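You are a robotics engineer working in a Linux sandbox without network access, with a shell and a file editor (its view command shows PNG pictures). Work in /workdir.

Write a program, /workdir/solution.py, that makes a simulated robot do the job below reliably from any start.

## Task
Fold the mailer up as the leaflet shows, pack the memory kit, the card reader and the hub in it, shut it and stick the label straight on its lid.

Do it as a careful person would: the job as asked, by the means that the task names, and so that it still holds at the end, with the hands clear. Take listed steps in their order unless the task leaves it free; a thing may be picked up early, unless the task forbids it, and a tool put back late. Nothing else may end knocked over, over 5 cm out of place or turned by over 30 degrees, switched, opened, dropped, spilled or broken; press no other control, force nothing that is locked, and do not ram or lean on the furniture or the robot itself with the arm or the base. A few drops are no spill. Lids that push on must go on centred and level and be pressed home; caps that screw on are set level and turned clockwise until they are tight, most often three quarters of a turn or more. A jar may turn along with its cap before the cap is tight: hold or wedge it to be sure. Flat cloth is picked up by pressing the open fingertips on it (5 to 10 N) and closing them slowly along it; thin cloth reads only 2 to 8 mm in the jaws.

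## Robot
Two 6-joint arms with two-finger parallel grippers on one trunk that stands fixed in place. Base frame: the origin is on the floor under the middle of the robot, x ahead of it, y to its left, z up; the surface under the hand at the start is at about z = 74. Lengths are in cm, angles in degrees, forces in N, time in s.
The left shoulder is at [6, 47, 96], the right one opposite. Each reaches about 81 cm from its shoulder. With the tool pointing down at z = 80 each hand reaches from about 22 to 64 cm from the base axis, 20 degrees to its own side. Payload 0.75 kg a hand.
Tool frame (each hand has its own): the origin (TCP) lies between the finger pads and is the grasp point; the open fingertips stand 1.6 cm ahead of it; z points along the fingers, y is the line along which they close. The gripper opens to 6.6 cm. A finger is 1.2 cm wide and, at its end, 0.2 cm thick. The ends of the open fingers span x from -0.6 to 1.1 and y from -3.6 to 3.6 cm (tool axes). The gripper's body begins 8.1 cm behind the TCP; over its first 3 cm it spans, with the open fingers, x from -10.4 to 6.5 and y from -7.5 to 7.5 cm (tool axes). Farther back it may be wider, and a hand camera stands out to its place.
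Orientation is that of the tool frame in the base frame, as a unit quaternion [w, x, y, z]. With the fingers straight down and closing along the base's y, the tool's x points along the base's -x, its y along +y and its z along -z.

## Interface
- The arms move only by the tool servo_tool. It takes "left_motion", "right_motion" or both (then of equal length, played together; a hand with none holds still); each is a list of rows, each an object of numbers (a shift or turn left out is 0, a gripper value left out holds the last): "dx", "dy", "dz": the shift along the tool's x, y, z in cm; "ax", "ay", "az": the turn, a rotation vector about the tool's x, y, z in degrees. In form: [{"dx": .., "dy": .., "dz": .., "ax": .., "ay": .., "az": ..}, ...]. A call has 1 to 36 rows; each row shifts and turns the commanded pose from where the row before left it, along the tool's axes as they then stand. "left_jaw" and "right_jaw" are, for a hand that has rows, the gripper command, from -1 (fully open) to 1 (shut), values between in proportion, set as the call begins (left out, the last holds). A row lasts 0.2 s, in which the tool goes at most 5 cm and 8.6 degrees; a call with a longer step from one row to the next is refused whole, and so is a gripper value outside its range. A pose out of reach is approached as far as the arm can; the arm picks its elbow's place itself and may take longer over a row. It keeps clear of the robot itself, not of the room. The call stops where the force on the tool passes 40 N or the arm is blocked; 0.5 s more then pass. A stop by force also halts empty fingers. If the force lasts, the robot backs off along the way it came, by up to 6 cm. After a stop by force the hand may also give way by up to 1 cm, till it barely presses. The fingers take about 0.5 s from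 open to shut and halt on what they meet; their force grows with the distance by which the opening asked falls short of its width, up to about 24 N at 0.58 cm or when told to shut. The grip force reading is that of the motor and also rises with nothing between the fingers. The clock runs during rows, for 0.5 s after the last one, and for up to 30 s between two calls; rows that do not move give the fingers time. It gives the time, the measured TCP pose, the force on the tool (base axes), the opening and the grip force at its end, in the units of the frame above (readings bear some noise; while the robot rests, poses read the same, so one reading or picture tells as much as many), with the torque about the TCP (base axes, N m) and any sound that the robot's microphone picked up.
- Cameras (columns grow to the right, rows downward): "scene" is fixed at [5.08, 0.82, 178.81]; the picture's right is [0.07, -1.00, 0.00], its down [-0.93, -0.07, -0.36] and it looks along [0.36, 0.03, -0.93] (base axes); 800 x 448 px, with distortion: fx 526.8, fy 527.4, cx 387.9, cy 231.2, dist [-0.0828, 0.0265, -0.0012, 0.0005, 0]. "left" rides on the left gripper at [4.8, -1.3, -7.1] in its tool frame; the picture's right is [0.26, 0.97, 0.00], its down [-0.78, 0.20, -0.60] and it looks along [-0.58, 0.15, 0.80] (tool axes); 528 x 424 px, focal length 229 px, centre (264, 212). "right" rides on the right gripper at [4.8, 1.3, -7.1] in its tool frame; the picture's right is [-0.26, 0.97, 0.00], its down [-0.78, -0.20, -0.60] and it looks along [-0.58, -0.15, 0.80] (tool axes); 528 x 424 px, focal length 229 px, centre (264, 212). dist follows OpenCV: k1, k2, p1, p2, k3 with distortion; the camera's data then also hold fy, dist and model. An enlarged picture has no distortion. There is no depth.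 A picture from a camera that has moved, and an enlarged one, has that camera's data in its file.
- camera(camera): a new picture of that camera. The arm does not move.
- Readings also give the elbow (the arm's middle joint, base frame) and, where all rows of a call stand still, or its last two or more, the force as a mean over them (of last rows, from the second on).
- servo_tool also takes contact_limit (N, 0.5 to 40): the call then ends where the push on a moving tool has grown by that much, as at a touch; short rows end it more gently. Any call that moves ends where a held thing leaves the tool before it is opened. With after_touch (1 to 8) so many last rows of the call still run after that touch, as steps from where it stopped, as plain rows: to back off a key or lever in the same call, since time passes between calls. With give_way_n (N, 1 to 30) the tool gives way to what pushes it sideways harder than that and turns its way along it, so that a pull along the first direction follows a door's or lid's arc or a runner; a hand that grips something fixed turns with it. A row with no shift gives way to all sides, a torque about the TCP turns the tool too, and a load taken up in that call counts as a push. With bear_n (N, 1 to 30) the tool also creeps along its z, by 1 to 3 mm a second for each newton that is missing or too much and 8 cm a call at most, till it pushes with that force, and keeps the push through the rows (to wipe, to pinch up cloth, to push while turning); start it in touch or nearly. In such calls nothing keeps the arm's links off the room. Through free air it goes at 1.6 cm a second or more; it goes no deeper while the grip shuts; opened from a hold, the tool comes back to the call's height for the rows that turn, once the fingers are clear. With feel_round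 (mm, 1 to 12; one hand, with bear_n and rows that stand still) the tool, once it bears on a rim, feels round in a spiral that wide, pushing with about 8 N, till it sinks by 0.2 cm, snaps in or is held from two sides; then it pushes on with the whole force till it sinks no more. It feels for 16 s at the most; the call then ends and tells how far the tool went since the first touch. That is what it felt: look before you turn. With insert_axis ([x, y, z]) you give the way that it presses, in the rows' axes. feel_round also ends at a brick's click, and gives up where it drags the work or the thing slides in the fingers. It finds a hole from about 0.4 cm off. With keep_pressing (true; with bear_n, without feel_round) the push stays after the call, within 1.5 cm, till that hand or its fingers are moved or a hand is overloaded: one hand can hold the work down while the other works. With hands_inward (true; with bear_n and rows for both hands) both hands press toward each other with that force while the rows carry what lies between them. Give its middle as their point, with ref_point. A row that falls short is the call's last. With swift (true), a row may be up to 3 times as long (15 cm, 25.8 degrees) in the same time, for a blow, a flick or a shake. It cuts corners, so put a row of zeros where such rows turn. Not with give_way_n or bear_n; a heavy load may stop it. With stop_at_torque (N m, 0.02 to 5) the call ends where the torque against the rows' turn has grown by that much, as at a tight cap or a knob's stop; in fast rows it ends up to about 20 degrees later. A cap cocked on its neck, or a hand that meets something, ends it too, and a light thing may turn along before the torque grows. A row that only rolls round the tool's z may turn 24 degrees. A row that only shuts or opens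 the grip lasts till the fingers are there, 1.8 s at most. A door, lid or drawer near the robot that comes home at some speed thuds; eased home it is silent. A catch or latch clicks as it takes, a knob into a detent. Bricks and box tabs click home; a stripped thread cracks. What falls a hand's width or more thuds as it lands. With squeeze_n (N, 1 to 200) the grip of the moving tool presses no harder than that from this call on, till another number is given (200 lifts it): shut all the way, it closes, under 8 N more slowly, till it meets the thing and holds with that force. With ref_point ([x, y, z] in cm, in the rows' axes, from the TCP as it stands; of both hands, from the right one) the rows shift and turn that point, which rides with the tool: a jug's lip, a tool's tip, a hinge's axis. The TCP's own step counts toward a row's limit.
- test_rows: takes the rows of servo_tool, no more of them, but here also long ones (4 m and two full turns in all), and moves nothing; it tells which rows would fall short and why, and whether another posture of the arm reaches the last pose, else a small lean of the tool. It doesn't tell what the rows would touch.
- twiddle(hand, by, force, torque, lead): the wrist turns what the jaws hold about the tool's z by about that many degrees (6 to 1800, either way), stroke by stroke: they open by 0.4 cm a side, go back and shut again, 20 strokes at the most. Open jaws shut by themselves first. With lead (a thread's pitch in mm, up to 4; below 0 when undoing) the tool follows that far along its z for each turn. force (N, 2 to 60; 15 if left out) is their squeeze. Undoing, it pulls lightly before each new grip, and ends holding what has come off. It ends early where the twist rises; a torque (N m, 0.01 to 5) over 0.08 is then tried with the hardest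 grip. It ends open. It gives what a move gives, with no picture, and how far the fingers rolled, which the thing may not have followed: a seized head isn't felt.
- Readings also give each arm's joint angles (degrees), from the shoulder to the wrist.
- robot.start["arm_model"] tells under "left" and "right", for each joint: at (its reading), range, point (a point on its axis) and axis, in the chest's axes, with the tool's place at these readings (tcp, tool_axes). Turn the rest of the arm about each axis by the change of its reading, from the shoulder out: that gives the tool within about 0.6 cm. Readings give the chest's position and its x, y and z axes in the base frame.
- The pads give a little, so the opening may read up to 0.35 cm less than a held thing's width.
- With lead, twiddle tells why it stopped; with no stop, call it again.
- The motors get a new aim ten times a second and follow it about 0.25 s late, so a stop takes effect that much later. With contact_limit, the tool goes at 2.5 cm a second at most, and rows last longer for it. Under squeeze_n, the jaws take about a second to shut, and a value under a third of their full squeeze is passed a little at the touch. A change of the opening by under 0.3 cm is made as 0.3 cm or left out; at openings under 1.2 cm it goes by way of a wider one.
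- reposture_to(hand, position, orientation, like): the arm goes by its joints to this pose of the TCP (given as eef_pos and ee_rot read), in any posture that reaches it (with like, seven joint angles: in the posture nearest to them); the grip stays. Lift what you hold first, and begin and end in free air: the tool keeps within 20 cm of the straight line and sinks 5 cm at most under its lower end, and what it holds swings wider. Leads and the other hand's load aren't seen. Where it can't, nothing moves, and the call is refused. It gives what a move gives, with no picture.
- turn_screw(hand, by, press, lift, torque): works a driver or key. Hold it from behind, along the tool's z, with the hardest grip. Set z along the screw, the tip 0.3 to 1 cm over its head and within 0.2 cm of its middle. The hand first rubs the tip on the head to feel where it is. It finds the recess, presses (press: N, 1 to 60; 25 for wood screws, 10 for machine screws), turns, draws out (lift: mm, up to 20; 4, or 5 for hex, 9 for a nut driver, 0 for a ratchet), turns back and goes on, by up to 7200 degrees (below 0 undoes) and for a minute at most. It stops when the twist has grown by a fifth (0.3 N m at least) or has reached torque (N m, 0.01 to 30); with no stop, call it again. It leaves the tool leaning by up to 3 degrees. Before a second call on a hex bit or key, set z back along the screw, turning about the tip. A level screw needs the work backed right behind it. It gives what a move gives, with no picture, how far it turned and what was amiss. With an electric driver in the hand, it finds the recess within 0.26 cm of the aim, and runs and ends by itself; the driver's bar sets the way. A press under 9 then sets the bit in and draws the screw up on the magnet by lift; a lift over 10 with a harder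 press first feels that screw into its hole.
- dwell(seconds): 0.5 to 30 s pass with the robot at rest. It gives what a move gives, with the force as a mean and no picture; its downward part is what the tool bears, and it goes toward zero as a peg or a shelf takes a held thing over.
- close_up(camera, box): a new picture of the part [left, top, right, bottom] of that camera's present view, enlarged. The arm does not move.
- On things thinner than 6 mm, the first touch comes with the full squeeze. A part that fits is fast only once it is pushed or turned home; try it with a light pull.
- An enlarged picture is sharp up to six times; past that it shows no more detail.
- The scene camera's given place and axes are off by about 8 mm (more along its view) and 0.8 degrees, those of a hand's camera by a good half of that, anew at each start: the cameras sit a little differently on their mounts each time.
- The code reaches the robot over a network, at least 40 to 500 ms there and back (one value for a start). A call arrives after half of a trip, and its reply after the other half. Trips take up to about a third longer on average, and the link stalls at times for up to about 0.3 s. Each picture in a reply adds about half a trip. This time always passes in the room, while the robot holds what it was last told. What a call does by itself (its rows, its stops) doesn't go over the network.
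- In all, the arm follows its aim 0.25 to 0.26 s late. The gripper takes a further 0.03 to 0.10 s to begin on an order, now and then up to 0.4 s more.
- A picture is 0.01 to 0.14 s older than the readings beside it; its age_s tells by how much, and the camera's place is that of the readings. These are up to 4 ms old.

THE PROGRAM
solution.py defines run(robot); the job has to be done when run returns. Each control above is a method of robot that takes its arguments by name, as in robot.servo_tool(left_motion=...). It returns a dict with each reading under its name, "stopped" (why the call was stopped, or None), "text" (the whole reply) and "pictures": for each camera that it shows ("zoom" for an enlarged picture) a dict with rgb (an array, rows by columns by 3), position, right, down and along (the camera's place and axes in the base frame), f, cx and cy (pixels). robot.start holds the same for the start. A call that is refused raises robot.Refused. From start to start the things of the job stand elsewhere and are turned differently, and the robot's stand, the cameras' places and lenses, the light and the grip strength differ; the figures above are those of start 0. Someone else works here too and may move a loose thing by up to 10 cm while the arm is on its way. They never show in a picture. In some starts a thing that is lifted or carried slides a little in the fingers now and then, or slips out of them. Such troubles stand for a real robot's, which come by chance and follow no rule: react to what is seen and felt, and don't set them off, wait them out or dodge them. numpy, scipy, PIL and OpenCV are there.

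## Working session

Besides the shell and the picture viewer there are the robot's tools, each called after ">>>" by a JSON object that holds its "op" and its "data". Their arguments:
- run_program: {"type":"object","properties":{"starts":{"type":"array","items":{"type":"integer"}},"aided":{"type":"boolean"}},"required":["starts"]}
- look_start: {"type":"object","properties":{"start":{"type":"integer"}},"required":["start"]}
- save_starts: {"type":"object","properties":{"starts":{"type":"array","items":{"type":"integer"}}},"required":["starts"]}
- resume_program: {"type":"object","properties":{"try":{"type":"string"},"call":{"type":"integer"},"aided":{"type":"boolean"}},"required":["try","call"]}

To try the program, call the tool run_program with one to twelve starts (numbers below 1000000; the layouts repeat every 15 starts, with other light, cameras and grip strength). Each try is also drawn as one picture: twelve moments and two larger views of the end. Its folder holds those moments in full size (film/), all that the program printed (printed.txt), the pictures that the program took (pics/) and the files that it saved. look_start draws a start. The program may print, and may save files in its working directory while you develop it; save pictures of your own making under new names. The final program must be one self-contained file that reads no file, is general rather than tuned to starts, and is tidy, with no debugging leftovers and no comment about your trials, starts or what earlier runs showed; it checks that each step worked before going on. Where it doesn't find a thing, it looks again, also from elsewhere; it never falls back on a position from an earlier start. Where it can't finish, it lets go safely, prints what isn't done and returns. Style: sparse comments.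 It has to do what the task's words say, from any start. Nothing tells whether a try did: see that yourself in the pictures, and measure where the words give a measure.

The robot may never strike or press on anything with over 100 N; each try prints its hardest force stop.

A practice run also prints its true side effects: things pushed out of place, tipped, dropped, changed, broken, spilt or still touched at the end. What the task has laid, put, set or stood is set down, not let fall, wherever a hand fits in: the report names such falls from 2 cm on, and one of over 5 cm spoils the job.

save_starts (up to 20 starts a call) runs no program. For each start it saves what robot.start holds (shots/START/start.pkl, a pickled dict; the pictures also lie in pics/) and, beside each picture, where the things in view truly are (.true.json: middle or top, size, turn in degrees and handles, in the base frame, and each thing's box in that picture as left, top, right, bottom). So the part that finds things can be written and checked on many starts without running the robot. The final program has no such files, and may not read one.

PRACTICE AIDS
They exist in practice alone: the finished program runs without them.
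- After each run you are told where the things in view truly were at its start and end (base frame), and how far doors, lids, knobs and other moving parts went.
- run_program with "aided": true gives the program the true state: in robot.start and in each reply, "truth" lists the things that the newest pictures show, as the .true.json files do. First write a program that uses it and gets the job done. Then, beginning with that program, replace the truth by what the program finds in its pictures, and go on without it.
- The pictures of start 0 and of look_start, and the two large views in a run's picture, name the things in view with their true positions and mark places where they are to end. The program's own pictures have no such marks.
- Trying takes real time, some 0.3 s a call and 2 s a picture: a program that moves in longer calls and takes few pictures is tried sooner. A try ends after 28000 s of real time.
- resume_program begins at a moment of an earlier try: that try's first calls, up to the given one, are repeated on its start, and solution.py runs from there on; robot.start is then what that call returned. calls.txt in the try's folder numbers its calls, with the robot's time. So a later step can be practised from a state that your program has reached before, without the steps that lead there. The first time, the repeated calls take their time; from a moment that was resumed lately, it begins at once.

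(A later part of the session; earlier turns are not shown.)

>>> {"op": "run_program", "data": {"starts": [231,232,233,234,235,236,237,238,239,240,241,242]}}

```text
start 231: the program ran to its end; ended at 1588 s after 773 calls; force stops 0; side effects: none; picture: runs/152_start231/film.png
truly, at the start (base frame, cm): mailer middle [32.5, 14.2, 74.1], turned -88.0 degrees; memory kit middle [53.7, 45.1, 75.2], turned -117.0 degrees; mailer inside top [32.9, 14.2, 74.3], turned -88.0 degrees; card reader middle [47.0, 48.5, 75.2], turned -117.0 degrees; hub middle [40.2, 52.0, 75.2], turned -117.0 degrees; label middle [34.1, -28.1, 81.5], turned -103.0 degrees; mailer right front ear middle [24.5, 2.5, 74.1], turned to -0.0 degrees (shut 90.0, open 0.0); mailer right outer wall middle [33.0, 1.6, 74.1], turned to -0.0 degrees (shut 90.0, open 0.0); mailer right wall top middle [33.2, -2.0, 74.1], turned to 0.0 degrees (shut 90.0, open 0.0); mailer front wall middle [23.9, 13.8, 74.1], turned to 0.0 degrees (shut 90.0, open 0.0); mailer right inner wall middle [33.3, -5.5, 74.1], turned to 0.0 degrees (shut 90.0, open 0.0); mailer right back ear middle [41.5, 3.2, 74.1], turned to 0.0 degrees (shut 90.0, open 0.0); mailer back wall middle [41.2, 14.5, 74.1], turned to -0.0 degrees (shut 90.0, open 0.0); mailer left front ear middle [23.6, 25.2, 74.1], turned to -0.0 degrees (shut 90.0, open 0.0); mailer right lid wing middle [50.1, 4.3, 74.1], turned to 0.0 degrees (shut 90.0, open 0.0); mailer left outer wall middle [32.0, 26.8, 74.1], turned to -0.0 degrees (shut 90.0, open 0.0)
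truly, at the end (base frame, cm): mailer middle [36.1, 10.7, 74.1], turned -88.0 degrees; label middle [36.0, 9.9, 80.6], turned -89.0 degrees; mailer left wall top middle [35.8, 19.8, 80.6], turned to 93.6 degrees (shut 90.0, open 0.0); mailer right wall top middle [36.3, 1.7, 80.7], turned to 88.2 degrees (shut 90.0, open 0.0); mailer left outer wall middle [35.8, 20.1, 77.4], turned to 89.6 degrees (shut 90.0, open 0.0); mailer right outer wall middle [36.4, 1.4, 77.4], turned to 89.6 degrees (shut 90.0, open 0.0); mailer left lid wing middle [36.0, 18.8, 78.0], turned to 92.5 degrees (shut 90.0, open 0.0); mailer right lid wing middle [36.5, 2.6, 78.0], turned to 92.0 degrees (shut 90.0, open 0.0); mailer right inner wall middle [36.3, 2.1, 77.5], turned to 91.2 degrees (shut 90.0, open 0.0); mailer left inner wall middle [35.8, 19.4, 77.4], turned to 85.7 degrees (shut 90.0, open 0.0); mailer lid middle [36.1, 10.7, 80.4], turned to 91.5 degrees (shut 90.0, open 0.0); mailer front wall middle [30.6, 10.6, 77.4], turned to 89.4 degrees (shut 90.0, open 0.0); mailer tuck flap middle [30.9, 10.6, 77.3], turned to 88.1 degrees (shut 90.0, open 0.0); mailer back wall middle [41.4, 10.9, 77.4], turned to 91.0 degrees (shut 90.0, open 0.0); label feeder middle [38.3, -29.0, 77.7], turned -103.0 degrees; order tray middle [47.0, 48.5, 74.4], turned -117.0 degrees
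truly, parts that move: mailer right front ear turns from 90 (shut) to 0 (open) degrees: -0 at the start, -12.6 to 166.4 on the way, 89.5 at the end; mailer right outer wall turns from 90 (shut) to 0 (open) degrees: -0 at the start, -0.8 to 90.4 on the way, 89.6 at the end; mailer right wall top turns from 90 (shut) to 0 (open) degrees: 0 at the start, 0 to 98.2 on the way, 88.2 at the end; mailer front wall turns from 90 (shut) to 0 (open) degrees: 0 at the start, 0 to 141.1 on the way, 89.4 at the end; mailer right inner wall turns from 90 (shut) to 0 (open) degrees: 0 at the start, 0 to 106.8 on the way, 91.2 at the end; mailer right back ear turns from 90 (shut) to 0 (open) degrees: 0 at the start, -41.8 to 161.5 on the way, 89.5 at the end; mailer back wall turns from 90 (shut) to 0 (open) degrees: -0 at the start, -0 to 112.2 on the way, 91 at the end; mailer left front ear turns from 90 (shut) to 0 (open) degrees: -0 at the start, -12.6 to 164.9 on the way, 89.5 at the end

start 232: the program ran to its end; ended at 1294 s after 753 calls; force stops 1, the hardest at 40 N; side effects: none; picture: runs/152_start232/film.png
truly, at the start (base frame, cm): mailer middle [36.1, 14.9, 74.1], turned -90.0 degrees; memory kit middle [53.7, 51.6, 75.2], turned 0.0 degrees; mailer inside top [36.5, 14.9, 74.3], turned -90.0 degrees; card reader middle [53.7, 44.0, 75.2], turned 0.0 degrees; hub middle [53.7, 36.4, 75.2], turned 0.0 degrees; label middle [38.8, -26.5, 81.5], turned -66.0 degrees; mailer right front ear middle [27.6, 3.5, 74.1], turned to -0.0 degrees (shut 90.0, open 0.0); mailer right outer wall middle [36.1, 2.3, 74.1], turned to -0.0 degrees (shut 90.0, open 0.0); mailer right wall top middle [36.1, -1.3, 74.1], turned to 0.0 degrees (shut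 90.0, open 0.0); mailer front wall middle [27.4, 14.9, 74.1], turned to 0.0 degrees (shut 90.0, open 0.0); mailer right inner wall middle [36.1, -4.8, 74.1], turned to 0.0 degrees (shut 90.0, open 0.0); mailer right back ear middle [44.6, 3.5, 74.1], turned to 0.0 degrees (shut 90.0, open 0.0); mailer left inner wall middle [36.1, 34.6, 74.1], turned to 0.0 degrees (shut 90.0, open 0.0); mailer left wall top middle [36.1, 31.1, 74.1], turned to 0.0 degrees (shut 90.0, open 0.0); mailer back wall middle [44.7, 14.9, 74.1], turned to -0.0 degrees (shut 90.0, open 0.0); order tray middle [53.7, 44.0, 74.4], turned 0.0 degrees
truly, at the end (base frame, cm): mailer middle [35.0, 9.3, 74.1], turned -89.0 degrees; label middle [35.0, 8.5, 80.6], turned -89.0 degrees; mailer right wall top middle [35.1, 0.3, 80.6], turned to 93.7 degrees (shut 90.0, open 0.0); mailer left wall top middle [34.8, 18.3, 80.6], turned to 94.2 degrees (shut 90.0, open 0.0); mailer right outer wall middle [35.1, -0.1, 77.4], turned to 89.6 degrees (shut 90.0, open 0.0); mailer right lid wing middle [35.3, 1.1, 78.0], turned to 90.5 degrees (shut 90.0, open 0.0); mailer left outer wall middle [34.8, 18.6, 77.4], turned to 89.6 degrees (shut 90.0, open 0.0); mailer left lid wing middle [35.0, 17.4, 78.0], turned to 91.6 degrees (shut 90.0, open 0.0); mailer right inner wall middle [35.1, 0.6, 77.4], turned to 85.7 degrees (shut 90.0, open 0.0); mailer left inner wall middle [34.8, 17.9, 77.4], turned to 85.2 degrees (shut 90.0, open 0.0); mailer lid middle [35.0, 9.3, 80.4], turned to 91.5 degrees (shut 90.0, open 0.0); mailer front wall middle [29.5, 9.2, 77.4], turned to 89.4 degrees (shut 90.0, open 0.0); label feeder middle [42.7, -24.7, 77.7], turned -66.0 degrees; mailer back wall middle [40.3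, 9.4, 77.4], turned to 91.0 degrees (shut 90.0, open 0.0); order tray middle [53.7, 44.0, 74.4], turned 0.0 degrees
truly, parts that move: mailer right front ear turns from 90 (shut) to 0 (open) degrees: -0 at the start, -21.1 to 170.9 on the way, 89.5 at the end; mailer right outer wall turns from 90 (shut) to 0 (open) degrees: -0 at the start, -0.7 to 90.4 on the way, 89.6 at the end; mailer right wall top turns from 90 (shut) to 0 (open) degrees: 0 at the start, 0 to 98.3 on the way, 93.7 at the end; mailer front wall turns from 90 (shut) to 0 (open) degrees: 0 at the start, 0 to 144.1 on the way, 89.4 at the end; mailer right inner wall turns from 90 (shut) to 0 (open) degrees: 0 at the start, 0 to 108.8 on the way, 85.7 at the end; mailer right back ear turns from 90 (shut) to 0 (open) degrees: 0 at the start, -49.7 to 163.9 on the way, 89.7 at the end; mailer left inner wall turns from 90 (shut) to 0 (open) degrees: 0 at the start, -0.1 to 108.5 on the way, 85.2 at the end; mailer left wall top turns from 90 (shut) to 0 (open) degrees: 0 at the start, -0.9 to 98.6 on the way, 94.2 at the end

start 233: the program ran to its end; ended at 1484 s after 744 calls; force stops 0; side effects: none; picture: runs/152_start233/film.png
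truly, at the start (base frame, cm): mailer middle [37.3, -8.7, 74.1], turned -109.0 degrees; memory kit middle [52.2, 21.3, 75.2], turned 172.0 degrees; mailer inside top [37.7, -8.9, 74.3], turned -109.0 degrees; card reader middle [53.2, 28.8, 75.2], turned 172.0 degrees; hub middle [54.2, 36.3, 75.2], turned 172.0 degrees; label middle [42.3, -41.3, 81.5], turned -69.0 degrees; mailer right outer wall middle [33.3, -20.7, 74.1], turned to -0.0 degrees (shut 90.0, open 0.0); mailer right front ear middle [25.6, -16.8, 74.1], turned to -0.0 degrees (shut 90.0, open 0.0); mailer front wall middle [29.1, -6.0, 74.1], turned to 0.0 degrees (shut 90.0, open 0.0); mailer left inner wall middle [43.6, 10.0, 74.1], turned to 0.0 degrees (shut 90.0, open 0.0); mailer right wall top middle [32.1, -24.1, 74.1], turned to 0.0 degrees (shut 90.0, open 0.0); mailer right back ear middle [41.7, -22.2, 74.1], turned to 0.0 degrees (shut 90.0, open 0.0); mailer left wall top middle [42.4, 6.6, 74.1], turned to 0.0 degrees (shut 90.0, open 0.0); mailer back wall middle [45.5, -11.5, 74.1], turned to -0.0 degrees (shut 90.0, open 0.0); mailer left front ear middle [32.8, 4.8, 74.1], turned to -0.0 degrees (shut 90.0, open 0.0); mailer right inner wall middle [31.0, -27.4, 74.1], turned to 0.0 degrees (shut 90.0, open 0.0)
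truly, at the end (base frame, cm): mailer middle [34.6, 9.2, 74.1], turned -89.0 degrees; label middle [34.6, 8.3, 80.6], turned -89.0 degrees; mailer left wall top middle [34.4, 18.2, 80.6], turned to 93.7 degrees (shut 90.0, open 0.0); mailer right wall top middle [34.7, 0.2, 80.6], turned to 93.8 degrees (shut 90.0, open 0.0); mailer right outer wall middle [34.8, -0.2, 77.4], turned to 89.6 degrees (shut 90.0, open 0.0); mailer left outer wall middle [34.4, 18.5, 77.4], turned to 89.6 degrees (shut 90.0, open 0.0); mailer right lid wing middle [34.9, 1.1, 78.0], turned to 91.6 degrees (shut 90.0, open 0.0); mailer left lid wing middle [34.5, 17.3, 78.0], turned to 92.3 degrees (shut 90.0, open 0.0); mailer right inner wall middle [34.7, 0.6, 77.4], turned to 85.6 degrees (shut 90.0, open 0.0); mailer left inner wall middle [34.4, 17.8, 77.4], turned to 85.7 degrees (shut 90.0, open 0.0); mailer lid middle [34.6, 9.2, 80.4], turned to 91.5 degrees (shut 90.0, open 0.0); mailer front wall middle [29.1, 9.1, 77.4], turned to 89.4 degrees (shut 90.0, open 0.0); mailer back wall middle [39.9, 9.3, 77.4], turned to 91.0 degrees (shut 90.0, open 0.0); order tray middle [53.2, 28.8, 74.4], turned 172.0 degrees; label feeder middle [46.3, -39.8, 77.7], turned -69.0 degrees
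truly, parts that move: mailer right outer wall turns from 90 (shut) to 0 (open) degrees: -0 at the start, -0 to 90.4 on the way, 89.6 at the end; mailer right front ear turns from 90 (shut) to 0 (open) degrees: -0 at the start, -13.6 to 170.7 on the way, 89.5 at the end; mailer front wall turns from 90 (shut) to 0 (open) degrees: 0 at the start, 0 to 141.5 on the way, 89.4 at the end; mailer left inner wall turns from 90 (shut) to 0 (open) degrees: 0 at the start, 0 to 111.5 on the way, 85.7 at the end; mailer right wall top turns from 90 (shut) to 0 (open) degrees: 0 at the start, -0.2 to 98.4 on the way, 93.8 at the end; mailer right back ear turns from 90 (shut) to 0 (open) degrees: 0 at the start, -78.8 to 161 on the way, 89.7 at the end; mailer left wall top turns from 90 (shut) to 0 (open) degrees: 0 at the start, 0 to 95 on the way, 93.7 at the end; mailer back wall turns from 90 (shut) to 0 (open) degrees: -0 at the start, -0 to 112 on the way, 91 at the end

start 234: the program ran to its end; ended at 1364 s after 728 calls; force stops 0; side effects: none; picture: runs/152_start234/film.png
truly, at the start (base frame, cm): mailer middle [37.5, 1.9, 74.1], turned -61.0 degrees; memory kit middle [53.1, 40.0, 75.2], turned -151.0 degrees; mailer inside top [37.9, 2.1, 74.3], turned -61.0 degrees; card reader middle [49.4, 46.7, 75.2], turned -151.0 degrees; hub middle [45.7, 53.3, 75.2], turned -151.0 degrees; label middle [40.6, -34.0, 81.5], turned -92.0 degrees; mailer front wall middle [30.0, -2.3, 74.1], turned to 0.0 degrees (shut 90.0, open 0.0); mailer left front ear middle [24.6, 7.8, 74.1], turned to -0.0 degrees (shut 90.0, open 0.0); mailer right front ear middle [35.6, -12.2, 74.1], turned to -0.0 degrees (shut 90.0, open 0.0); mailer left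 outer wall middle [31.5, 12.9, 74.1], turned to -0.0 degrees (shut 90.0, open 0.0); mailer left wall top middle [29.7, 16.1, 74.1], turned to 0.0 degrees (shut 90.0, open 0.0); mailer right outer wall middle [43.6, -9.1, 74.1], turned to -0.0 degrees (shut 90.0, open 0.0); mailer back wall middle [45.1, 6.1, 74.1], turned to -0.0 degrees (shut 90.0, open 0.0); mailer left back ear middle [39.5, 16.0, 74.1], turned to 0.0 degrees (shut 90.0, open 0.0); mailer left inner wall middle [28.0, 19.2, 74.1], turned to 0.0 degrees (shut 90.0, open 0.0); mailer right wall top middle [45.4, -12.3, 74.1], turned to 0.0 degrees (shut 90.0, open 0.0)
truly, at the end (base frame, cm): mailer middle [32.5, 5.8, 74.1], turned -85.0 degrees; label middle [32.6, 5.3, 80.6], turned -83.0 degrees; mailer right wall top middle [33.3, -3.2, 80.6], turned to 94.1 degrees (shut 90.0, open 0.0); mailer left wall top middle [31.7, 14.8, 80.6], turned to 94.1 degrees (shut 90.0, open 0.0); mailer right outer wall middle [33.3, -3.5, 77.4], turned to 89.6 degrees (shut 90.0, open 0.0); mailer right lid wing middle [33.3, -2.3, 78.0], turned to 91.5 degrees (shut 90.0, open 0.0); mailer left outer wall middle [31.7, 15.1, 77.4], turned to 89.6 degrees (shut 90.0, open 0.0); mailer right inner wall middle [33.2, -2.8, 77.4], turned to 85.2 degrees (shut 90.0, open 0.0); mailer left lid wing middle [32.0, 13.9, 78.0], turned to 92.3 degrees (shut 90.0, open 0.0); mailer left inner wall middle [31.8, 14.4, 77.4], turned to 85.3 degrees (shut 90.0, open 0.0); mailer lid middle [32.6, 5.8, 80.4], turned to 91.5 degrees (shut 90.0, open 0.0); mailer front wall middle [27.1, 5.3, 77.4], turned to 89.4 degrees (shut 90.0, open 0.0); mailer tuck flap middle [27.4, 5.4, 77.3], turned to 88.1 degrees (shut 90.0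, open 0.0); mailer back wall middle [37.8, 6.2, 77.4], turned to 91.0 degrees (shut 90.0, open 0.0); label feeder middle [44.9, -34.1, 77.7], turned -92.0 degrees; order tray middle [49.4, 46.7, 74.4], turned -151.0 degrees
truly, parts that move: mailer front wall turns from 90 (shut) to 0 (open) degrees: 0 at the start, 0 to 145 on the way, 89.4 at the end; mailer left front ear turns from 90 (shut) to 0 (open) degrees: -0 at the start, -23.7 to 171.4 on the way, 89.5 at the end; mailer right front ear turns from 90 (shut) to 0 (open) degrees: -0 at the start, -23.7 to 170.9 on the way, 89.5 at the end; mailer left outer wall turns from 90 (shut) to 0 (open) degrees: -0 at the start, -0 to 90.5 on the way, 89.6 at the end; mailer left wall top turns from 90 (shut) to 0 (open) degrees: 0 at the start, -0.6 to 99.1 on the way, 94.1 at the end; mailer right outer wall turns from 90 (shut) to 0 (open) degrees: -0 at the start, -0 to 90.5 on the way, 89.6 at the end; mailer back wall turns from 90 (shut) to 0 (open) degrees: -0 at the start, -0 to 112 on the way, 91 at the end; mailer left back ear turns from 90 (shut) to 0 (open) degrees: 0 at the start, -78.8 to 162.3 on the way, 89.5 at the end

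start 235: the program ran to its end; ended at 1345 s after 762 calls; force stops 1, the hardest at 45 N; side effects: none; picture: runs/152_start235/film.png
truly, at the start (base frame, cm): mailer middle [33.6, -12.5, 74.1], turned -66.0 degrees; memory kit middle [36.1, 35.0, 75.2], turned 68.0 degrees; mailer inside top [33.9, -12.3, 74.3], turned -66.0 degrees; card reader middle [43.1, 32.2, 75.2], turned 68.0 degrees; hub middle [50.2, 29.3, 75.2], turned 68.0 degrees; label middle [45.1, -41.2, 81.5], turned -72.0 degrees; mailer right outer wall middle [38.7, -24.0, 74.1], turned to -0.0 degrees (shut 90.0, open 0.0); order tray middle [43.1, 32.2, 74.4], turned 68.0 degrees; mailer right back ear middle [46.0, -19.4, 74.1], turned to 0.0 degrees (shut 90.0, open 0.0); mailer right wall top middle [40.2, -27.2, 74.1], turned to 0.0 degrees (shut 90.0, open 0.0); mailer back wall middle [41.5, -8.9, 74.1], turned to -0.0 degrees (shut 90.0, open 0.0); mailer right front ear middle [30.4, -26.3, 74.1], turned to -0.0 degrees (shut 90.0, open 0.0); mailer front wall middle [25.7, -16.0, 74.1], turned to 0.0 degrees (shut 90.0, open 0.0); mailer right inner wall middle [41.6, -30.4, 74.1], turned to 0.0 degrees (shut 90.0, open 0.0); mailer right lid wing middle [53.5, -15.1, 74.1], turned to 0.0 degrees (shut 90.0, open 0.0); mailer lid middle [49.2, -5.4, 74.1], turned to -0.0 degrees (shut 90.0, open 0.0)
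truly, at the end (base frame, cm): mailer middle [34.5, 7.6, 74.1], turned -88.0 degrees; label middle [34.1, 6.9, 80.6], turned -87.0 degrees; mailer right wall top middle [34.8, -1.4, 80.7], turned to 84.9 degrees (shut 90.0, open 0.0); mailer left wall top middle [34.2, 16.6, 80.6], turned to 93.8 degrees (shut 90.0, open 0.0); mailer right outer wall middle [34.8, -1.7, 77.4], turned to 89.6 degrees (shut 90.0, open 0.0); mailer right lid wing middle [34.9, -0.6, 78.0], turned to 90.5 degrees (shut 90.0, open 0.0); mailer left outer wall middle [34.2, 17.0, 77.4], turned to 89.6 degrees (shut 90.0, open 0.0); mailer right inner wall middle [34.7, -1.0, 77.5], turned to 94.4 degrees (shut 90.0, open 0.0); mailer left lid wing middle [34.3, 15.7, 78.0], turned to 91.4 degrees (shut 90.0, open 0.0); mailer left inner wall middle [34.2, 16.2, 77.4], turned to 85.6 degrees (shut 90.0, open 0.0); mailer lid middle [34.5, 7.6, 80.4], turned to 91.5 degrees (shut 90.0, open 0.0); order tray middle [43.1, 32.2, 74.4], turned 68.0 degrees; mailer front wall middle [29.0, 7.4, 77.4], turned to 89.4 degrees (shut 90.0, open 0.0); mailer tuck flap middle [29.3, 7.4, 77.3], turned to 88.1 degrees (shut 90.0, open 0.0); mailer back wall middle [39.8, 7.8, 77.4], turned to 91.0 degrees (shut 90.0, open 0.0); label feeder middle [49.2, -39.9, 77.7], turned -72.0 degrees
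truly, parts that move: mailer right outer wall turns from 90 (shut) to 0 (open) degrees: -0 at the start, -0 to 90.4 on the way, 89.6 at the end; mailer right back ear turns from 90 (shut) to 0 (open) degrees: 0 at the start, -65.2 to 162.3 on the way, 89.5 at the end; mailer right wall top turns from 90 (shut) to 0 (open) degrees: 0 at the start, -0.8 to 98.7 on the way, 84.9 at the end; mailer back wall turns from 90 (shut) to 0 (open) degrees: -0 at the start, -0 to 113.2 on the way, 91 at the end; mailer right front ear turns from 90 (shut) to 0 (open) degrees: -0 at the start, -37.5 to 169.4 on the way, 89.5 at the end; mailer front wall turns from 90 (shut) to 0 (open) degrees: 0 at the start, 0 to 149.6 on the way, 89.4 at the end; mailer right inner wall turns from 90 (shut) to 0 (open) degrees: 0 at the start, -0.1 to 106.2 on the way, 94.4 at the end; mailer right lid wing turns from 90 (shut) to 0 (open) degrees: 0 at the start, -2.4 to 172 on the way, 90.5 at the end

start 236: the program ran to its end; ended at 1357 s after 723 calls; force stops 0; side effects: none; picture: runs/152_start236/film.png
truly, at the start (base frame, cm): mailer middle [38.1, -1.3, 74.1], turned -87.0 degrees; memory kit middle [49.5, 37.5, 75.2], turned 132.0 degrees; mailer inside top [38.5, -1.3, 74.3], turned -87.0 degrees; card reader middle [55.2, 42.5, 75.2], turned 132.0 degrees; hub middle [60.9, 47.5, 75.2], turned 132.0 degrees; label middle [47.0, -33.7, 81.5], turned -108.0 degrees; mailer right front ear middle [30.2, -13.1, 74.1], turned to -0.0 degrees (shut 90.0, open 0.0); mailer right outer wall middle [38.7, -13.9, 74.1], turned to -0.0 degrees (shut 90.0, open 0.0); mailer front wall middle [29.5, -1.7, 74.1], turned to 0.0 degrees (shut 90.0, open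 0.0); mailer right wall top middle [38.9, -17.5, 74.1], turned to 0.0 degrees (shut 90.0, open 0.0); mailer right back ear middle [47.2, -12.3, 74.1], turned to 0.0 degrees (shut 90.0, open 0.0); mailer right inner wall middle [39.1, -21.0, 74.1], turned to 0.0 degrees (shut 90.0, open 0.0); mailer back wall middle [46.8, -0.9, 74.1], turned to -0.0 degrees (shut 90.0, open 0.0); mailer left inner wall middle [37.2, 18.4, 74.1], turned to 0.0 degrees (shut 90.0, open 0.0); mailer left wall top middle [37.3, 14.9, 74.1], turned to 0.0 degrees (shut 90.0, open 0.0); mailer left front ear middle [29.1, 9.6, 74.1], turned to -0.0 degrees (shut 90.0, open 0.0)
truly, at the end (base frame, cm): mailer middle [34.5, 9.6, 74.1], turned -87.0 degrees; label middle [34.6, 8.9, 80.6], turned -88.0 degrees; mailer right wall top middle [34.9, 0.6, 80.6], turned to 93.8 degrees (shut 90.0, open 0.0); mailer left wall top middle [34.1, 18.6, 80.6], turned to 93.6 degrees (shut 90.0, open 0.0); mailer right outer wall middle [34.9, 0.3, 77.4], turned to 89.6 degrees (shut 90.0, open 0.0); mailer left outer wall middle [34.0, 18.9, 77.4], turned to 89.6 degrees (shut 90.0, open 0.0); mailer right lid wing middle [35.0, 1.4, 78.0], turned to 90.7 degrees (shut 90.0, open 0.0); mailer left lid wing middle [34.2, 17.7, 78.0], turned to 92.1 degrees (shut 90.0, open 0.0); mailer right inner wall middle [34.8, 1.0, 77.4], turned to 85.6 degrees (shut 90.0, open 0.0); mailer left inner wall middle [34.1, 18.2, 77.4], turned to 85.7 degrees (shut 90.0, open 0.0); mailer lid middle [34.5, 9.6, 80.4], turned to 91.5 degrees (shut 90.0, open 0.0); mailer front wall middle [29.0, 9.4, 77.4], turned to 89.4 degrees (shut 90.0, open 0.0); mailer tuck flap middle [29.3, 9.4, 77.3], turned to 88.1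 degrees (shut 90.0, open 0.0); mailer back wall middle [39.8, 9.8, 77.4], turned to 91.0 degrees (shut 90.0, open 0.0); order tray middle [55.2, 42.5, 74.4], turned 132.0 degrees; label feeder middle [51.1, -35.0, 77.7], turned -108.0 degrees
truly, parts that move: mailer right front ear turns from 90 (shut) to 0 (open) degrees: -0 at the start, -11.6 to 172 on the way, 89.5 at the end; mailer right outer wall turns from 90 (shut) to 0 (open) degrees: -0 at the start, -0 to 90.4 on the way, 89.6 at the end; mailer front wall turns from 90 (shut) to 0 (open) degrees: 0 at the start, 0 to 140.6 on the way, 89.4 at the end; mailer right wall top turns from 90 (shut) to 0 (open) degrees: 0 at the start, -0.4 to 99.2 on the way, 93.8 at the end; mailer right back ear turns from 90 (shut) to 0 (open) degrees: 0 at the start, -77.2 to 163.2 on the way, 89.5 at the end; mailer right inner wall turns from 90 (shut) to 0 (open) degrees: 0 at the start, -0.1 to 106.5 on the way, 85.6 at the end; mailer back wall turns from 90 (shut) to 0 (open) degrees: -0 at the start, -0 to 110.3 on the way, 91 at the end; mailer left inner wall turns from 90 (shut) to 0 (open) degrees: 0 at the start, 0 to 106.9 on the way, 85.7 at the end

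start 237: the program ran to its end; ended at 1501 s after 759 calls; force stops 0; side effects: none; picture: runs/152_start237/film.png
truly, at the start (base frame, cm): mailer middle [38.7, 5.8, 74.1], turned -56.0 degrees; memory kit middle [45.8, 43.3, 75.2], turned -101.0 degrees; mailer inside top [39.1, 6.0, 74.3], turned -56.0 degrees; card reader middle [38.3, 44.7, 75.2], turned -101.0 degrees; hub middle [30.9, 46.2, 75.2], turned -101.0 degrees; label middle [45.8, -33.6, 81.5], turned -78.0 degrees; mailer front wall middle [31.6, 0.9, 74.1], turned to 0.0 degrees (shut 90.0, open 0.0); mailer left front ear middle [25.3, 10.4, 74.1], turned to -0.0 degrees (shut 90.0, open 0.0); mailer right front ear middle [38.1, -8.4, 74.1], turned to -0.0 degrees (shut 90.0, open 0.0); mailer left outer wall middle [31.6, 16.2, 74.1], turned to -0.0 degrees (shut 90.0, open 0.0); mailer left wall top middle [29.6, 19.2, 74.1], turned to 0.0 degrees (shut 90.0, open 0.0); mailer right outer wall middle [45.8, -4.6, 74.1], turned to -0.0 degrees (shut 90.0, open 0.0); mailer back wall middle [45.9, 10.7, 74.1], turned to -0.0 degrees (shut 90.0, open 0.0); order tray middle [38.3, 44.7, 74.4], turned -101.0 degrees; mailer left inner wall middle [27.6, 22.1, 74.1], turned to 0.0 degrees (shut 90.0, open 0.0); mailer right wall top middle [47.8, -7.6, 74.1], turned to 0.0 degrees (shut 90.0, open 0.0)
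truly, at the end (base frame, cm): mailer middle [36.5, 10.8, 74.1], turned -89.0 degrees; label middle [36.6, 10.0, 80.6], turned -90.0 degrees; mailer left wall top middle [36.4, 19.8, 80.7], turned to 80.1 degrees (shut 90.0, open 0.0); mailer right wall top middle [36.7, 1.8, 80.6], turned to 94.5 degrees (shut 90.0, open 0.0); mailer right outer wall middle [36.7, 1.5, 77.4], turned to 89.6 degrees (shut 90.0, open 0.0); mailer left outer wall middle [36.4, 20.2, 77.4], turned to 89.7 degrees (shut 90.0, open 0.0); mailer right lid wing middle [36.8, 2.7, 78.0], turned to 91.9 degrees (shut 90.0, open 0.0); mailer left lid wing middle [36.6, 18.9, 78.0], turned to 92.2 degrees (shut 90.0, open 0.0); mailer left inner wall middle [36.4, 19.5, 77.6], turned to 99.1 degrees (shut 90.0, open 0.0); mailer right inner wall middle [36.7, 2.2, 77.4], turned to 84.8 degrees (shut 90.0, open 0.0); mailer lid middle [36.6, 10.8, 80.4], turned to 91.5 degrees (shut 90.0, open 0.0); mailer front wall middle [31.1, 10.8, 77.4], turned to 89.4 degrees (shut 90.0, open 0.0); mailer back wall middle [41.9, 10.9, 77.4], turned to 91.0 degrees (shut 90.0, open 0.0); order tray middle [38.4, 44.7, 74.4], turned -101.0 degrees; label feeder middle [50.0, -32.7, 77.7], turned -78.0 degrees
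truly, parts that move: mailer front wall turns from 90 (shut) to 0 (open) degrees: 0 at the start, 0 to 144.5 on the way, 89.4 at the end; mailer left front ear turns from 90 (shut) to 0 (open) degrees: -0 at the start, -22.3 to 171.3 on the way, 89.5 at the end; mailer right front ear turns from 90 (shut) to 0 (open) degrees: -0 at the start, -22.3 to 172 on the way, 89.5 at the end; mailer left outer wall turns from 90 (shut) to 0 (open) degrees: -0 at the start, -1.3 to 90.6 on the way, 89.7 at the end; mailer left wall top turns from 90 (shut) to 0 (open) degrees: 0 at the start, 0 to 98.7 on the way, 80.1 at the end; mailer right outer wall turns from 90 (shut) to 0 (open) degrees: -0 at the start, -0 to 90.5 on the way, 89.6 at the end; mailer back wall turns from 90 (shut) to 0 (open) degrees: -0 at the start, -0 to 113.7 on the way, 91 at the end; mailer left inner wall turns from 90 (shut) to 0 (open) degrees: 0 at the start, 0 to 107.6 on the way, 99.1 at the end

start 238: the program ran to its end; ended at 1473 s after 785 calls; force stops 1, the hardest at 40 N; side effects: none; picture: runs/152_start238/film.png
truly, at the start (base frame, cm): mailer middle [41.7, 14.4, 74.1], turned -57.0 degrees; memory kit middle [61.6, 52.7, 75.2], turned -75.0 degrees; mailer inside top [42.0, 14.6, 74.3], turned -57.0 degrees; card reader middle [54.3, 50.8, 75.2], turned -75.0 degrees; hub middle [46.9, 48.8, 75.2], turned -75.0 degrees; label middle [39.1, -28.4, 81.5], turned -52.0 degrees; mailer front wall middle [34.5, 9.7, 74.1], turned to 0.0 degrees (shut 90.0, open 0.0); mailer right front ear middle [40.8, 0.2, 74.1], turned to -0.0 degrees (shut 90.0, open 0.0); mailer left front ear middle [28.3, 19.3, 74.1], turned to -0.0 degrees (shut 90.0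, open 0.0); mailer right outer wall middle [48.6, 3.9, 74.1], turned to -0.0 degrees (shut 90.0, open 0.0); mailer right wall top middle [50.5, 0.9, 74.1], turned to 0.0 degrees (shut 90.0, open 0.0); mailer left outer wall middle [34.8, 25.0, 74.1], turned to -0.0 degrees (shut 90.0, open 0.0); mailer left inner wall middle [30.9, 30.9, 74.1], turned to 0.0 degrees (shut 90.0, open 0.0); mailer right inner wall middle [52.5, -2.1, 74.1], turned to 0.0 degrees (shut 90.0, open 0.0); mailer left wall top middle [32.8, 28.0, 74.1], turned to 0.0 degrees (shut 90.0, open 0.0); mailer back wall middle [48.9, 19.2, 74.1], turned to -0.0 degrees (shut 90.0, open 0.0)
truly, at the end (base frame, cm): mailer middle [34.2, 9.5, 74.1], turned -87.0 degrees; label middle [34.2, 8.5, 80.6], turned -87.0 degrees; mailer right wall top middle [34.7, 0.5, 80.6], turned to 93.9 degrees (shut 90.0, open 0.0); mailer left wall top middle [33.8, 18.5, 80.6], turned to 93.8 degrees (shut 90.0, open 0.0); mailer right outer wall middle [34.7, 0.2, 77.4], turned to 89.6 degrees (shut 90.0, open 0.0); mailer right lid wing middle [34.8, 1.4, 78.0], turned to 92.8 degrees (shut 90.0, open 0.0); mailer left outer wall middle [33.8, 18.8, 77.4], turned to 89.6 degrees (shut 90.0, open 0.0); mailer right inner wall middle [34.7, 0.9, 77.4], turned to 85.4 degrees (shut 90.0, open 0.0); mailer left lid wing middle [34.0, 17.6, 78.0], turned to 91.8 degrees (shut 90.0, open 0.0); mailer left inner wall middle [33.8, 18.1, 77.4], turned to 85.6 degrees (shut 90.0, open 0.0); mailer lid middle [34.3, 9.5, 80.4], turned to 91.5 degrees (shut 90.0, open 0.0); mailer front wall middle [28.8, 9.2, 77.4], turned to 89.4 degrees (shut 90.0, open 0.0); mailer back wall middle [39.6, 9.8, 77.4], turned to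 91.0 degrees (shut 90.0, open 0.0); label feeder middle [42.6, -25.8, 77.7], turned -52.0 degrees; order tray middle [54.3, 50.8, 74.4], turned -75.0 degrees
truly, parts that move: mailer front wall turns from 90 (shut) to 0 (open) degrees: 0 at the start, 0 to 140.3 on the way, 89.4 at the end; mailer right front ear turns from 90 (shut) to 0 (open) degrees: -0 at the start, -11 to 171.7 on the way, 89.5 at the end; mailer left front ear turns from 90 (shut) to 0 (open) degrees: -0 at the start, -11 to 168.8 on the way, 89.5 at the end; mailer right outer wall turns from 90 (shut) to 0 (open) degrees: -0 at the start, -0.7 to 90.4 on the way, 89.6 at the end; mailer right wall top turns from 90 (shut) to 0 (open) degrees: 0 at the start, 0 to 98.2 on the way, 93.9 at the end; mailer left outer wall turns from 90 (shut) to 0 (open) degrees: -0 at the start, -0 to 90.6 on the way, 89.6 at the end; mailer left inner wall turns from 90 (shut) to 0 (open) degrees: 0 at the start, -0.1 to 108.3 on the way, 85.6 at the end; mailer right inner wall turns from 90 (shut) to 0 (open) degrees: 0 at the start, 0 to 109.5 on the way, 85.4 at the end

start 239: the program ran to its end; ended at 1378 s after 783 calls; force stops 0; side effects: none; picture: runs/152_start239/film.png
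truly, at the start (base frame, cm): mailer middle [33.7, -0.5, 74.1], turned -118.0 degrees; memory kit middle [39.8, 47.2, 75.2], turned 44.0 degrees; mailer inside top [34.1, -0.7, 74.3], turned -118.0 degrees; card reader middle [45.1, 41.7, 75.2], turned 44.0 degrees; hub middle [50.3, 36.2, 75.2], turned 44.0 degrees; label middle [43.1, -30.4, 81.5], turned -96.0 degrees; order tray middle [45.1, 41.7, 74.4], turned 44.0 degrees; mailer left inner wall middle [42.8, 17.0, 74.1], turned to 0.0 degrees (shut 90.0, open 0.0); mailer left front ear middle [31.4, 13.5, 74.1], turned to -0.0 degrees (shut 90.0, open 0.0); mailer front wall middle [26.1, 3.5, 74.1], turned to 0.0 degrees (shut 90.0, open 0.0); mailer left wall top middle [41.2, 13.8, 74.1], turned to 0.0 degrees (shut 90.0, open 0.0); mailer right front ear middle [20.9, -6.7, 74.1], turned to -0.0 degrees (shut 90.0, open 0.0); mailer right outer wall middle [27.9, -11.7, 74.1], turned to -0.0 degrees (shut 90.0, open 0.0); mailer left outer wall middle [39.5, 10.7, 74.1], turned to -0.0 degrees (shut 90.0, open 0.0); mailer back wall middle [41.4, -4.5, 74.1], turned to -0.0 degrees (shut 90.0, open 0.0); mailer right wall top middle [26.2, -14.9, 74.1], turned to 0.0 degrees (shut 90.0, open 0.0)
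truly, at the end (base frame, cm): label middle [33.8, 4.1, 80.6], turned -87.0 degrees; mailer left wall top middle [33.6, 13.7, 80.6], turned to 93.6 degrees (shut 90.0, open 0.0); mailer right wall top middle [34.2, -4.4, 80.6], turned to 93.7 degrees (shut 90.0, open 0.0); mailer right outer wall middle [34.2, -4.7, 77.4], turned to 89.6 degrees (shut 90.0, open 0.0); mailer left outer wall middle [33.6, 14.0, 77.4], turned to 89.6 degrees (shut 90.0, open 0.0); mailer right front ear middle [31.1, -4.4, 77.3], turned to 89.5 degrees (shut 90.0, open 0.0); mailer right lid wing middle [34.3, -3.5, 78.0], turned to 90.0 degrees (shut 90.0, open 0.0); mailer left lid wing middle [33.8, 12.8, 78.0], turned to 91.8 degrees (shut 90.0, open 0.0); mailer right inner wall middle [34.2, -4.0, 77.4], turned to 85.6 degrees (shut 90.0, open 0.0); mailer left inner wall middle [33.6, 13.3, 77.4], turned to 85.8 degrees (shut 90.0, open 0.0); mailer lid middle [33.9, 4.7, 80.4], turned to 91.5 degrees (shut 90.0, open 0.0); mailer front wall middle [28.5, 4.5, 77.4], turned to 89.4 degrees (shut 90.0, open 0.0); mailer tuck flap middle [28.8, 4.5, 77.3], turned to 88.1 degrees (shut 90.0, open 0.0); mailer back wall middle [39.2, 4.8, 77.4], turned to 91.0 degrees (shut 90.0, open 0.0); label feeder middle [47.3, -30.8, 77.7], turned -96.0 degrees; order tray middle [45.1, 41.7, 74.4], turned 44.0 degrees
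truly, parts that move: mailer left inner wall turns from 90 (shut) to 0 (open) degrees: 0 at the start, -0.1 to 107.3 on the way, 85.8 at the end; mailer left front ear turns from 90 (shut) to 0 (open) degrees: -0 at the start, -31.6 to 170.1 on the way, 89.5 at the end; mailer front wall turns from 90 (shut) to 0 (open) degrees: 0 at the start, 0 to 148.2 on the way, 89.4 at the end; mailer left wall top turns from 90 (shut) to 0 (open) degrees: 0 at the start, -0.6 to 94.8 on the way, 93.6 at the end; mailer right front ear turns from 90 (shut) to 0 (open) degrees: -0 at the start, -31.6 to 172 on the way, 89.5 at the end; mailer right outer wall turns from 90 (shut) to 0 (open) degrees: -0 at the start, -0.2 to 90.4 on the way, 89.6 at the end; mailer left outer wall turns from 90 (shut) to 0 (open) degrees: -0 at the start, -0 to 90.6 on the way, 89.6 at the end; mailer back wall turns from 90 (shut) to 0 (open) degrees: -0 at the start, -0 to 109.7 on the way, 91 at the end

start 240: the program ran to its end; ended at 1311 s after 731 calls; force stops 1, the hardest at 40 N; side effects: none; picture: runs/152_start240/film.png
truly, at the start (base frame, cm): mailer middle [33.1, 8.8, 74.1], turned -71.0 degrees; memory kit middle [41.6, 40.1, 75.2], turned 67.0 degrees; mailer inside top [33.4, 8.9, 74.3], turned -71.0 degrees; card reader middle [48.6, 37.1, 75.2], turned 67.0 degrees; hub middle [55.6, 34.1, 75.2], turned 67.0 degrees; label middle [46.3, -39.5, 81.5], turned -59.0 degrees; mailer right wall top middle [38.2, -6.5, 74.1], turned to 0.0 degrees (shut 90.0, open 0.0); mailer right outer wall middle [37.1, -3.1, 74.1], turned to -0.0 degrees (shut 90.0, open 0.0); mailer right inner wall middle [39.3, -9.9, 74.1], turned to 0.0 degrees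 (shut 90.0, open 0.0); mailer right front ear middle [28.6, -4.7, 74.1], turned to -0.0 degrees (shut 90.0, open 0.0); order tray middle [48.6, 37.1, 74.4], turned 67.0 degrees; mailer right back ear middle [44.8, 0.7, 74.1], turned to 0.0 degrees (shut 90.0, open 0.0); mailer left inner wall middle [26.8, 27.5, 74.1], turned to 0.0 degrees (shut 90.0, open 0.0); mailer left back ear middle [37.5, 22.3, 74.1], turned to 0.0 degrees (shut 90.0, open 0.0); mailer left wall top middle [27.9, 24.1, 74.1], turned to 0.0 degrees (shut 90.0, open 0.0); mailer left lid wing middle [45.9, 24.3, 74.1], turned to 0.0 degrees (shut 90.0, open 0.0)
truly, at the end (base frame, cm): mailer middle [33.9, 9.5, 74.1], turned -88.0 degrees; label middle [33.6, 8.5, 80.6], turned -87.0 degrees; mailer right wall top middle [34.3, 0.5, 80.6], turned to 93.8 degrees (shut 90.0, open 0.0); mailer left wall top middle [33.6, 18.5, 80.6], turned to 94.1 degrees (shut 90.0, open 0.0); mailer right outer wall middle [34.3, 0.2, 77.4], turned to 89.6 degrees (shut 90.0, open 0.0); mailer left outer wall middle [33.5, 18.8, 77.4], turned to 89.6 degrees (shut 90.0, open 0.0); mailer right lid wing middle [34.4, 1.3, 78.0], turned to 90.8 degrees (shut 90.0, open 0.0); mailer left lid wing middle [33.7, 17.6, 78.0], turned to 91.7 degrees (shut 90.0, open 0.0); mailer right inner wall middle [34.3, 0.9, 77.4], turned to 85.5 degrees (shut 90.0, open 0.0); mailer left inner wall middle [33.6, 18.1, 77.4], turned to 85.2 degrees (shut 90.0, open 0.0); mailer lid middle [34.0, 9.5, 80.4], turned to 91.5 degrees (shut 90.0, open 0.0); mailer front wall middle [28.5, 9.3, 77.4], turned to 89.4 degrees (shut 90.0, open 0.0); mailer tuck flap middle [28.8, 9.3, 77.3], turned to 88.1 degrees (shut 90.0,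 open 0.0); mailer back wall middle [39.3, 9.7, 77.4], turned to 91.0 degrees (shut 90.0, open 0.0); order tray middle [48.6, 37.1, 74.4], turned 67.0 degrees; label feeder middle [50.0, -37.3, 77.7], turned -59.0 degrees
truly, parts that move: mailer right wall top turns from 90 (shut) to 0 (open) degrees: 0 at the start, -0.4 to 99.2 on the way, 93.8 at the end; mailer right outer wall turns from 90 (shut) to 0 (open) degrees: -0 at the start, -0 to 90.4 on the way, 89.6 at the end; mailer right inner wall turns from 90 (shut) to 0 (open) degrees: 0 at the start, -0.1 to 118 on the way, 85.5 at the end; mailer right front ear turns from 90 (shut) to 0 (open) degrees: -0 at the start, -22.1 to 170.7 on the way, 89.5 at the end; mailer right back ear turns from 90 (shut) to 0 (open) degrees: 0 at the start, -78.8 to 162.4 on the way, 89.5 at the end; mailer left inner wall turns from 90 (shut) to 0 (open) degrees: 0 at the start, 0 to 114.4 on the way, 85.2 at the end; mailer left back ear turns from 90 (shut) to 0 (open) degrees: 0 at the start, -47.3 to 162.8 on the way, 89.5 at the end; mailer left wall top turns from 90 (shut) to 0 (open) degrees: 0 at the start, 0 to 98.5 on the way, 94.1 at the end

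start 241: the program ran to its end; ended at 1269 s after 716 calls; force stops 0; side effects: none; picture: runs/152_start241/film.png
truly, at the start (base frame, cm): mailer middle [36.8, 7.6, 74.1], turned -113.0 degrees; memory kit middle [42.0, 39.2, 75.2], turned 92.0 degrees; mailer inside top [37.2, 7.4, 74.3], turned -113.0 degrees; card reader middle [49.6, 39.4, 75.2], turned 92.0 degrees; hub middle [57.2, 39.7, 75.2], turned 92.0 degrees; label middle [43.1, -29.7, 81.5], turned -119.0 degrees; mailer right front ear middle [24.5, 0.4, 74.1], turned to -0.0 degrees (shut 90.0, open 0.0); mailer right outer wall middle [31.9, -4.0, 74.1], turned to -0.0 degrees (shut 90.0, open 0.0); mailer right wall top middle [30.5, -7.3, 74.1], turned to 0.0 degrees (shut 90.0, open 0.0); mailer right inner wall middle [29.1, -10.6, 74.1], turned to 0.0 degrees (shut 90.0, open 0.0); mailer front wall middle [28.8, 10.9, 74.1], turned to 0.0 degrees (shut 90.0, open 0.0); mailer right back ear middle [40.2, -6.2, 74.1], turned to 0.0 degrees (shut 90.0, open 0.0); mailer back wall middle [44.8, 4.2, 74.1], turned to -0.0 degrees (shut 90.0, open 0.0); order tray middle [49.6, 39.4, 74.4], turned 92.0 degrees; mailer right lid wing middle [48.5, -8.8, 74.1], turned to 0.0 degrees (shut 90.0, open 0.0); mailer left inner wall middle [44.4, 25.8, 74.1], turned to 0.0 degrees (shut 90.0, open 0.0)
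truly, at the end (base frame, cm): mailer middle [34.9, 9.6, 74.1], turned -89.0 degrees; label middle [35.1, 9.0, 80.6], turned -90.0 degrees; mailer right wall top middle [35.1, 0.6, 80.6], turned to 93.7 degrees (shut 90.0, open 0.0); mailer left wall top middle [34.8, 18.6, 80.6], turned to 94.3 degrees (shut 90.0, open 0.0); mailer right outer wall middle [35.1, 0.2, 77.4], turned to 89.6 degrees (shut 90.0, open 0.0); mailer left outer wall middle [34.8, 18.9, 77.4], turned to 89.6 degrees (shut 90.0, open 0.0); mailer right lid wing middle [35.2, 1.4, 78.0], turned to 90.6 degrees (shut 90.0, open 0.0); mailer left lid wing middle [34.9, 17.7, 78.0], turned to 91.7 degrees (shut 90.0, open 0.0); mailer right inner wall middle [35.0, 0.9, 77.4], turned to 85.6 degrees (shut 90.0, open 0.0); mailer left inner wall middle [34.8, 18.2, 77.4], turned to 85.0 degrees (shut 90.0, open 0.0); mailer lid middle [35.0, 9.6, 80.4], turned to 91.5 degrees (shut 90.0, open 0.0); mailer front wall middle [29.5, 9.5, 77.4], turned to 89.4 degrees (shut 90.0, open 0.0); mailer tuck flap middle [29.8, 9.5, 77.3], turned to 88.1 degrees (shut 90.0, open 0.0); mailer back wall middle [40.3, 9.7, 77.4], turned to 91.0 degrees (shut 90.0, open 0.0); order tray middle [49.6, 39.5, 74.4], turned 92.0 degrees; label feeder middle [46.9, -31.7, 77.7], turned -119.0 degrees
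truly, parts that move: mailer right front ear turns from 90 (shut) to 0 (open) degrees: -0 at the start, -20.7 to 168.9 on the way, 89.5 at the end; mailer right outer wall turns from 90 (shut) to 0 (open) degrees: -0 at the start, -0 to 90.4 on the way, 89.6 at the end; mailer right wall top turns from 90 (shut) to 0 (open) degrees: 0 at the start, -0.8 to 98.3 on the way, 93.7 at the end; mailer right inner wall turns from 90 (shut) to 0 (open) degrees: 0 at the start, 0 to 106.4 on the way, 85.6 at the end; mailer front wall turns from 90 (shut) to 0 (open) degrees: 0 at the start, 0 to 144 on the way, 89.4 at the end; mailer right back ear turns from 90 (shut) to 0 (open) degrees: 0 at the start, -78.8 to 161 on the way, 89.5 at the end; mailer back wall turns from 90 (shut) to 0 (open) degrees: -0 at the start, -0 to 113.8 on the way, 91 at the end; mailer right lid wing turns from 90 (shut) to 0 (open) degrees: 0 at the start, -1.9 to 172 on the way, 90.6 at the end

start 242: the program ran to its end; ended at 1285 s after 775 calls; force stops 0; side effects: none; picture: runs/152_start242/film.png
truly, at the start (base frame, cm): mailer middle [32.4, 0.1, 74.1], turned -95.0 degrees; memory kit middle [29.2, 39.7, 75.2], turned 102.0 degrees; mailer inside top [32.8, 0.1, 74.3], turned -95.0 degrees; card reader middle [36.6, 41.2, 75.2], turned 102.0 degrees; hub middle [44.1, 42.7, 75.2], turned 102.0 degrees; label middle [35.8, -39.3, 81.5], turned -52.0 degrees; order tray middle [36.6, 41.2, 74.4], turned 102.0 degrees; mailer back wall middle [41.1, -0.6, 74.1], turned to -0.0 degrees (shut 90.0, open 0.0); mailer right outer wall middle [31.4, -12.4, 74.1], turned to -0.0 degrees (shut 90.0, open 0.0); mailer right back ear middle [40.0, -11.9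, 74.1], turned to 0.0 degrees (shut 90.0, open 0.0); mailer left inner wall middle [34.0, 19.8, 74.1], turned to 0.0 degrees (shut 90.0, open 0.0); mailer right wall top middle [31.1, -16.0, 74.1], turned to 0.0 degrees (shut 90.0, open 0.0); mailer front wall middle [23.8, 0.8, 74.1], turned to 0.0 degrees (shut 90.0, open 0.0); mailer right front ear middle [23.0, -10.5, 74.1], turned to -0.0 degrees (shut 90.0, open 0.0); mailer right inner wall middle [30.9, -19.5, 74.1], turned to 0.0 degrees (shut 90.0, open 0.0); mailer left wall top middle [33.7, 16.3, 74.1], turned to 0.0 degrees (shut 90.0, open 0.0)
truly, at the end (base frame, cm): mailer middle [34.6, 9.4, 74.1], turned -89.0 degrees; label middle [34.3, 8.1, 80.6], turned -89.0 degrees; mailer right wall top middle [34.8, 0.4, 80.6], turned to 93.8 degrees (shut 90.0, open 0.0); mailer left wall top middle [34.4, 18.4, 80.6], turned to 93.7 degrees (shut 90.0, open 0.0); mailer right outer wall middle [34.8, 0.1, 77.4], turned to 89.6 degrees (shut 90.0, open 0.0); mailer left outer wall middle [34.4, 18.8, 77.4], turned to 89.6 degrees (shut 90.0, open 0.0); mailer right lid wing middle [34.9, 1.3, 78.0], turned to 91.3 degrees (shut 90.0, open 0.0); mailer left lid wing middle [34.5, 17.6, 78.0], turned to 91.1 degrees (shut 90.0, open 0.0); mailer right inner wall middle [34.8, 0.8, 77.4], turned to 85.6 degrees (shut 90.0, open 0.0); mailer left inner wall middle [34.4, 18.1, 77.4], turned to 85.6 degrees (shut 90.0, open 0.0); mailer lid middle [34.6, 9.4, 80.4], turned to 91.5 degrees (shut 90.0, open 0.0); mailer front wall middle [29.1, 9.3, 77.4], turned to 89.4 degrees (shut 90.0, open 0.0); order tray middle [36.6, 41.2, 74.4], turned 102.0 degrees; mailer back wall middle [39.9, 9.5, 77.4], turned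 to 91.0 degrees (shut 90.0, open 0.0); label feeder middle [39.1, -36.6, 77.7], turned -52.0 degrees
truly, parts that move: mailer back wall turns from 90 (shut) to 0 (open) degrees: -0 at the start, -0 to 113.9 on the way, 91 at the end; mailer right outer wall turns from 90 (shut) to 0 (open) degrees: -0 at the start, -0.7 to 90.5 on the way, 89.6 at the end; mailer right back ear turns from 90 (shut) to 0 (open) degrees: 0 at the start, -55.8 to 160.6 on the way, 89.8 at the end; mailer left inner wall turns from 90 (shut) to 0 (open) degrees: 0 at the start, 0 to 100.8 on the way, 85.6 at the end; mailer right wall top turns from 90 (shut) to 0 (open) degrees: 0 at the start, -0.2 to 98.2 on the way, 93.8 at the end; mailer front wall turns from 90 (shut) to 0 (open) degrees: 0 at the start, 0 to 143.4 on the way, 89.4 at the end; mailer right front ear turns from 90 (shut) to 0 (open) degrees: -0 at the start, -19.2 to 172 on the way, 89.5 at the end; mailer right inner wall turns from 90 (shut) to 0 (open) degrees: 0 at the start, -0.1 to 109 on the way, 85.6 at the end
```

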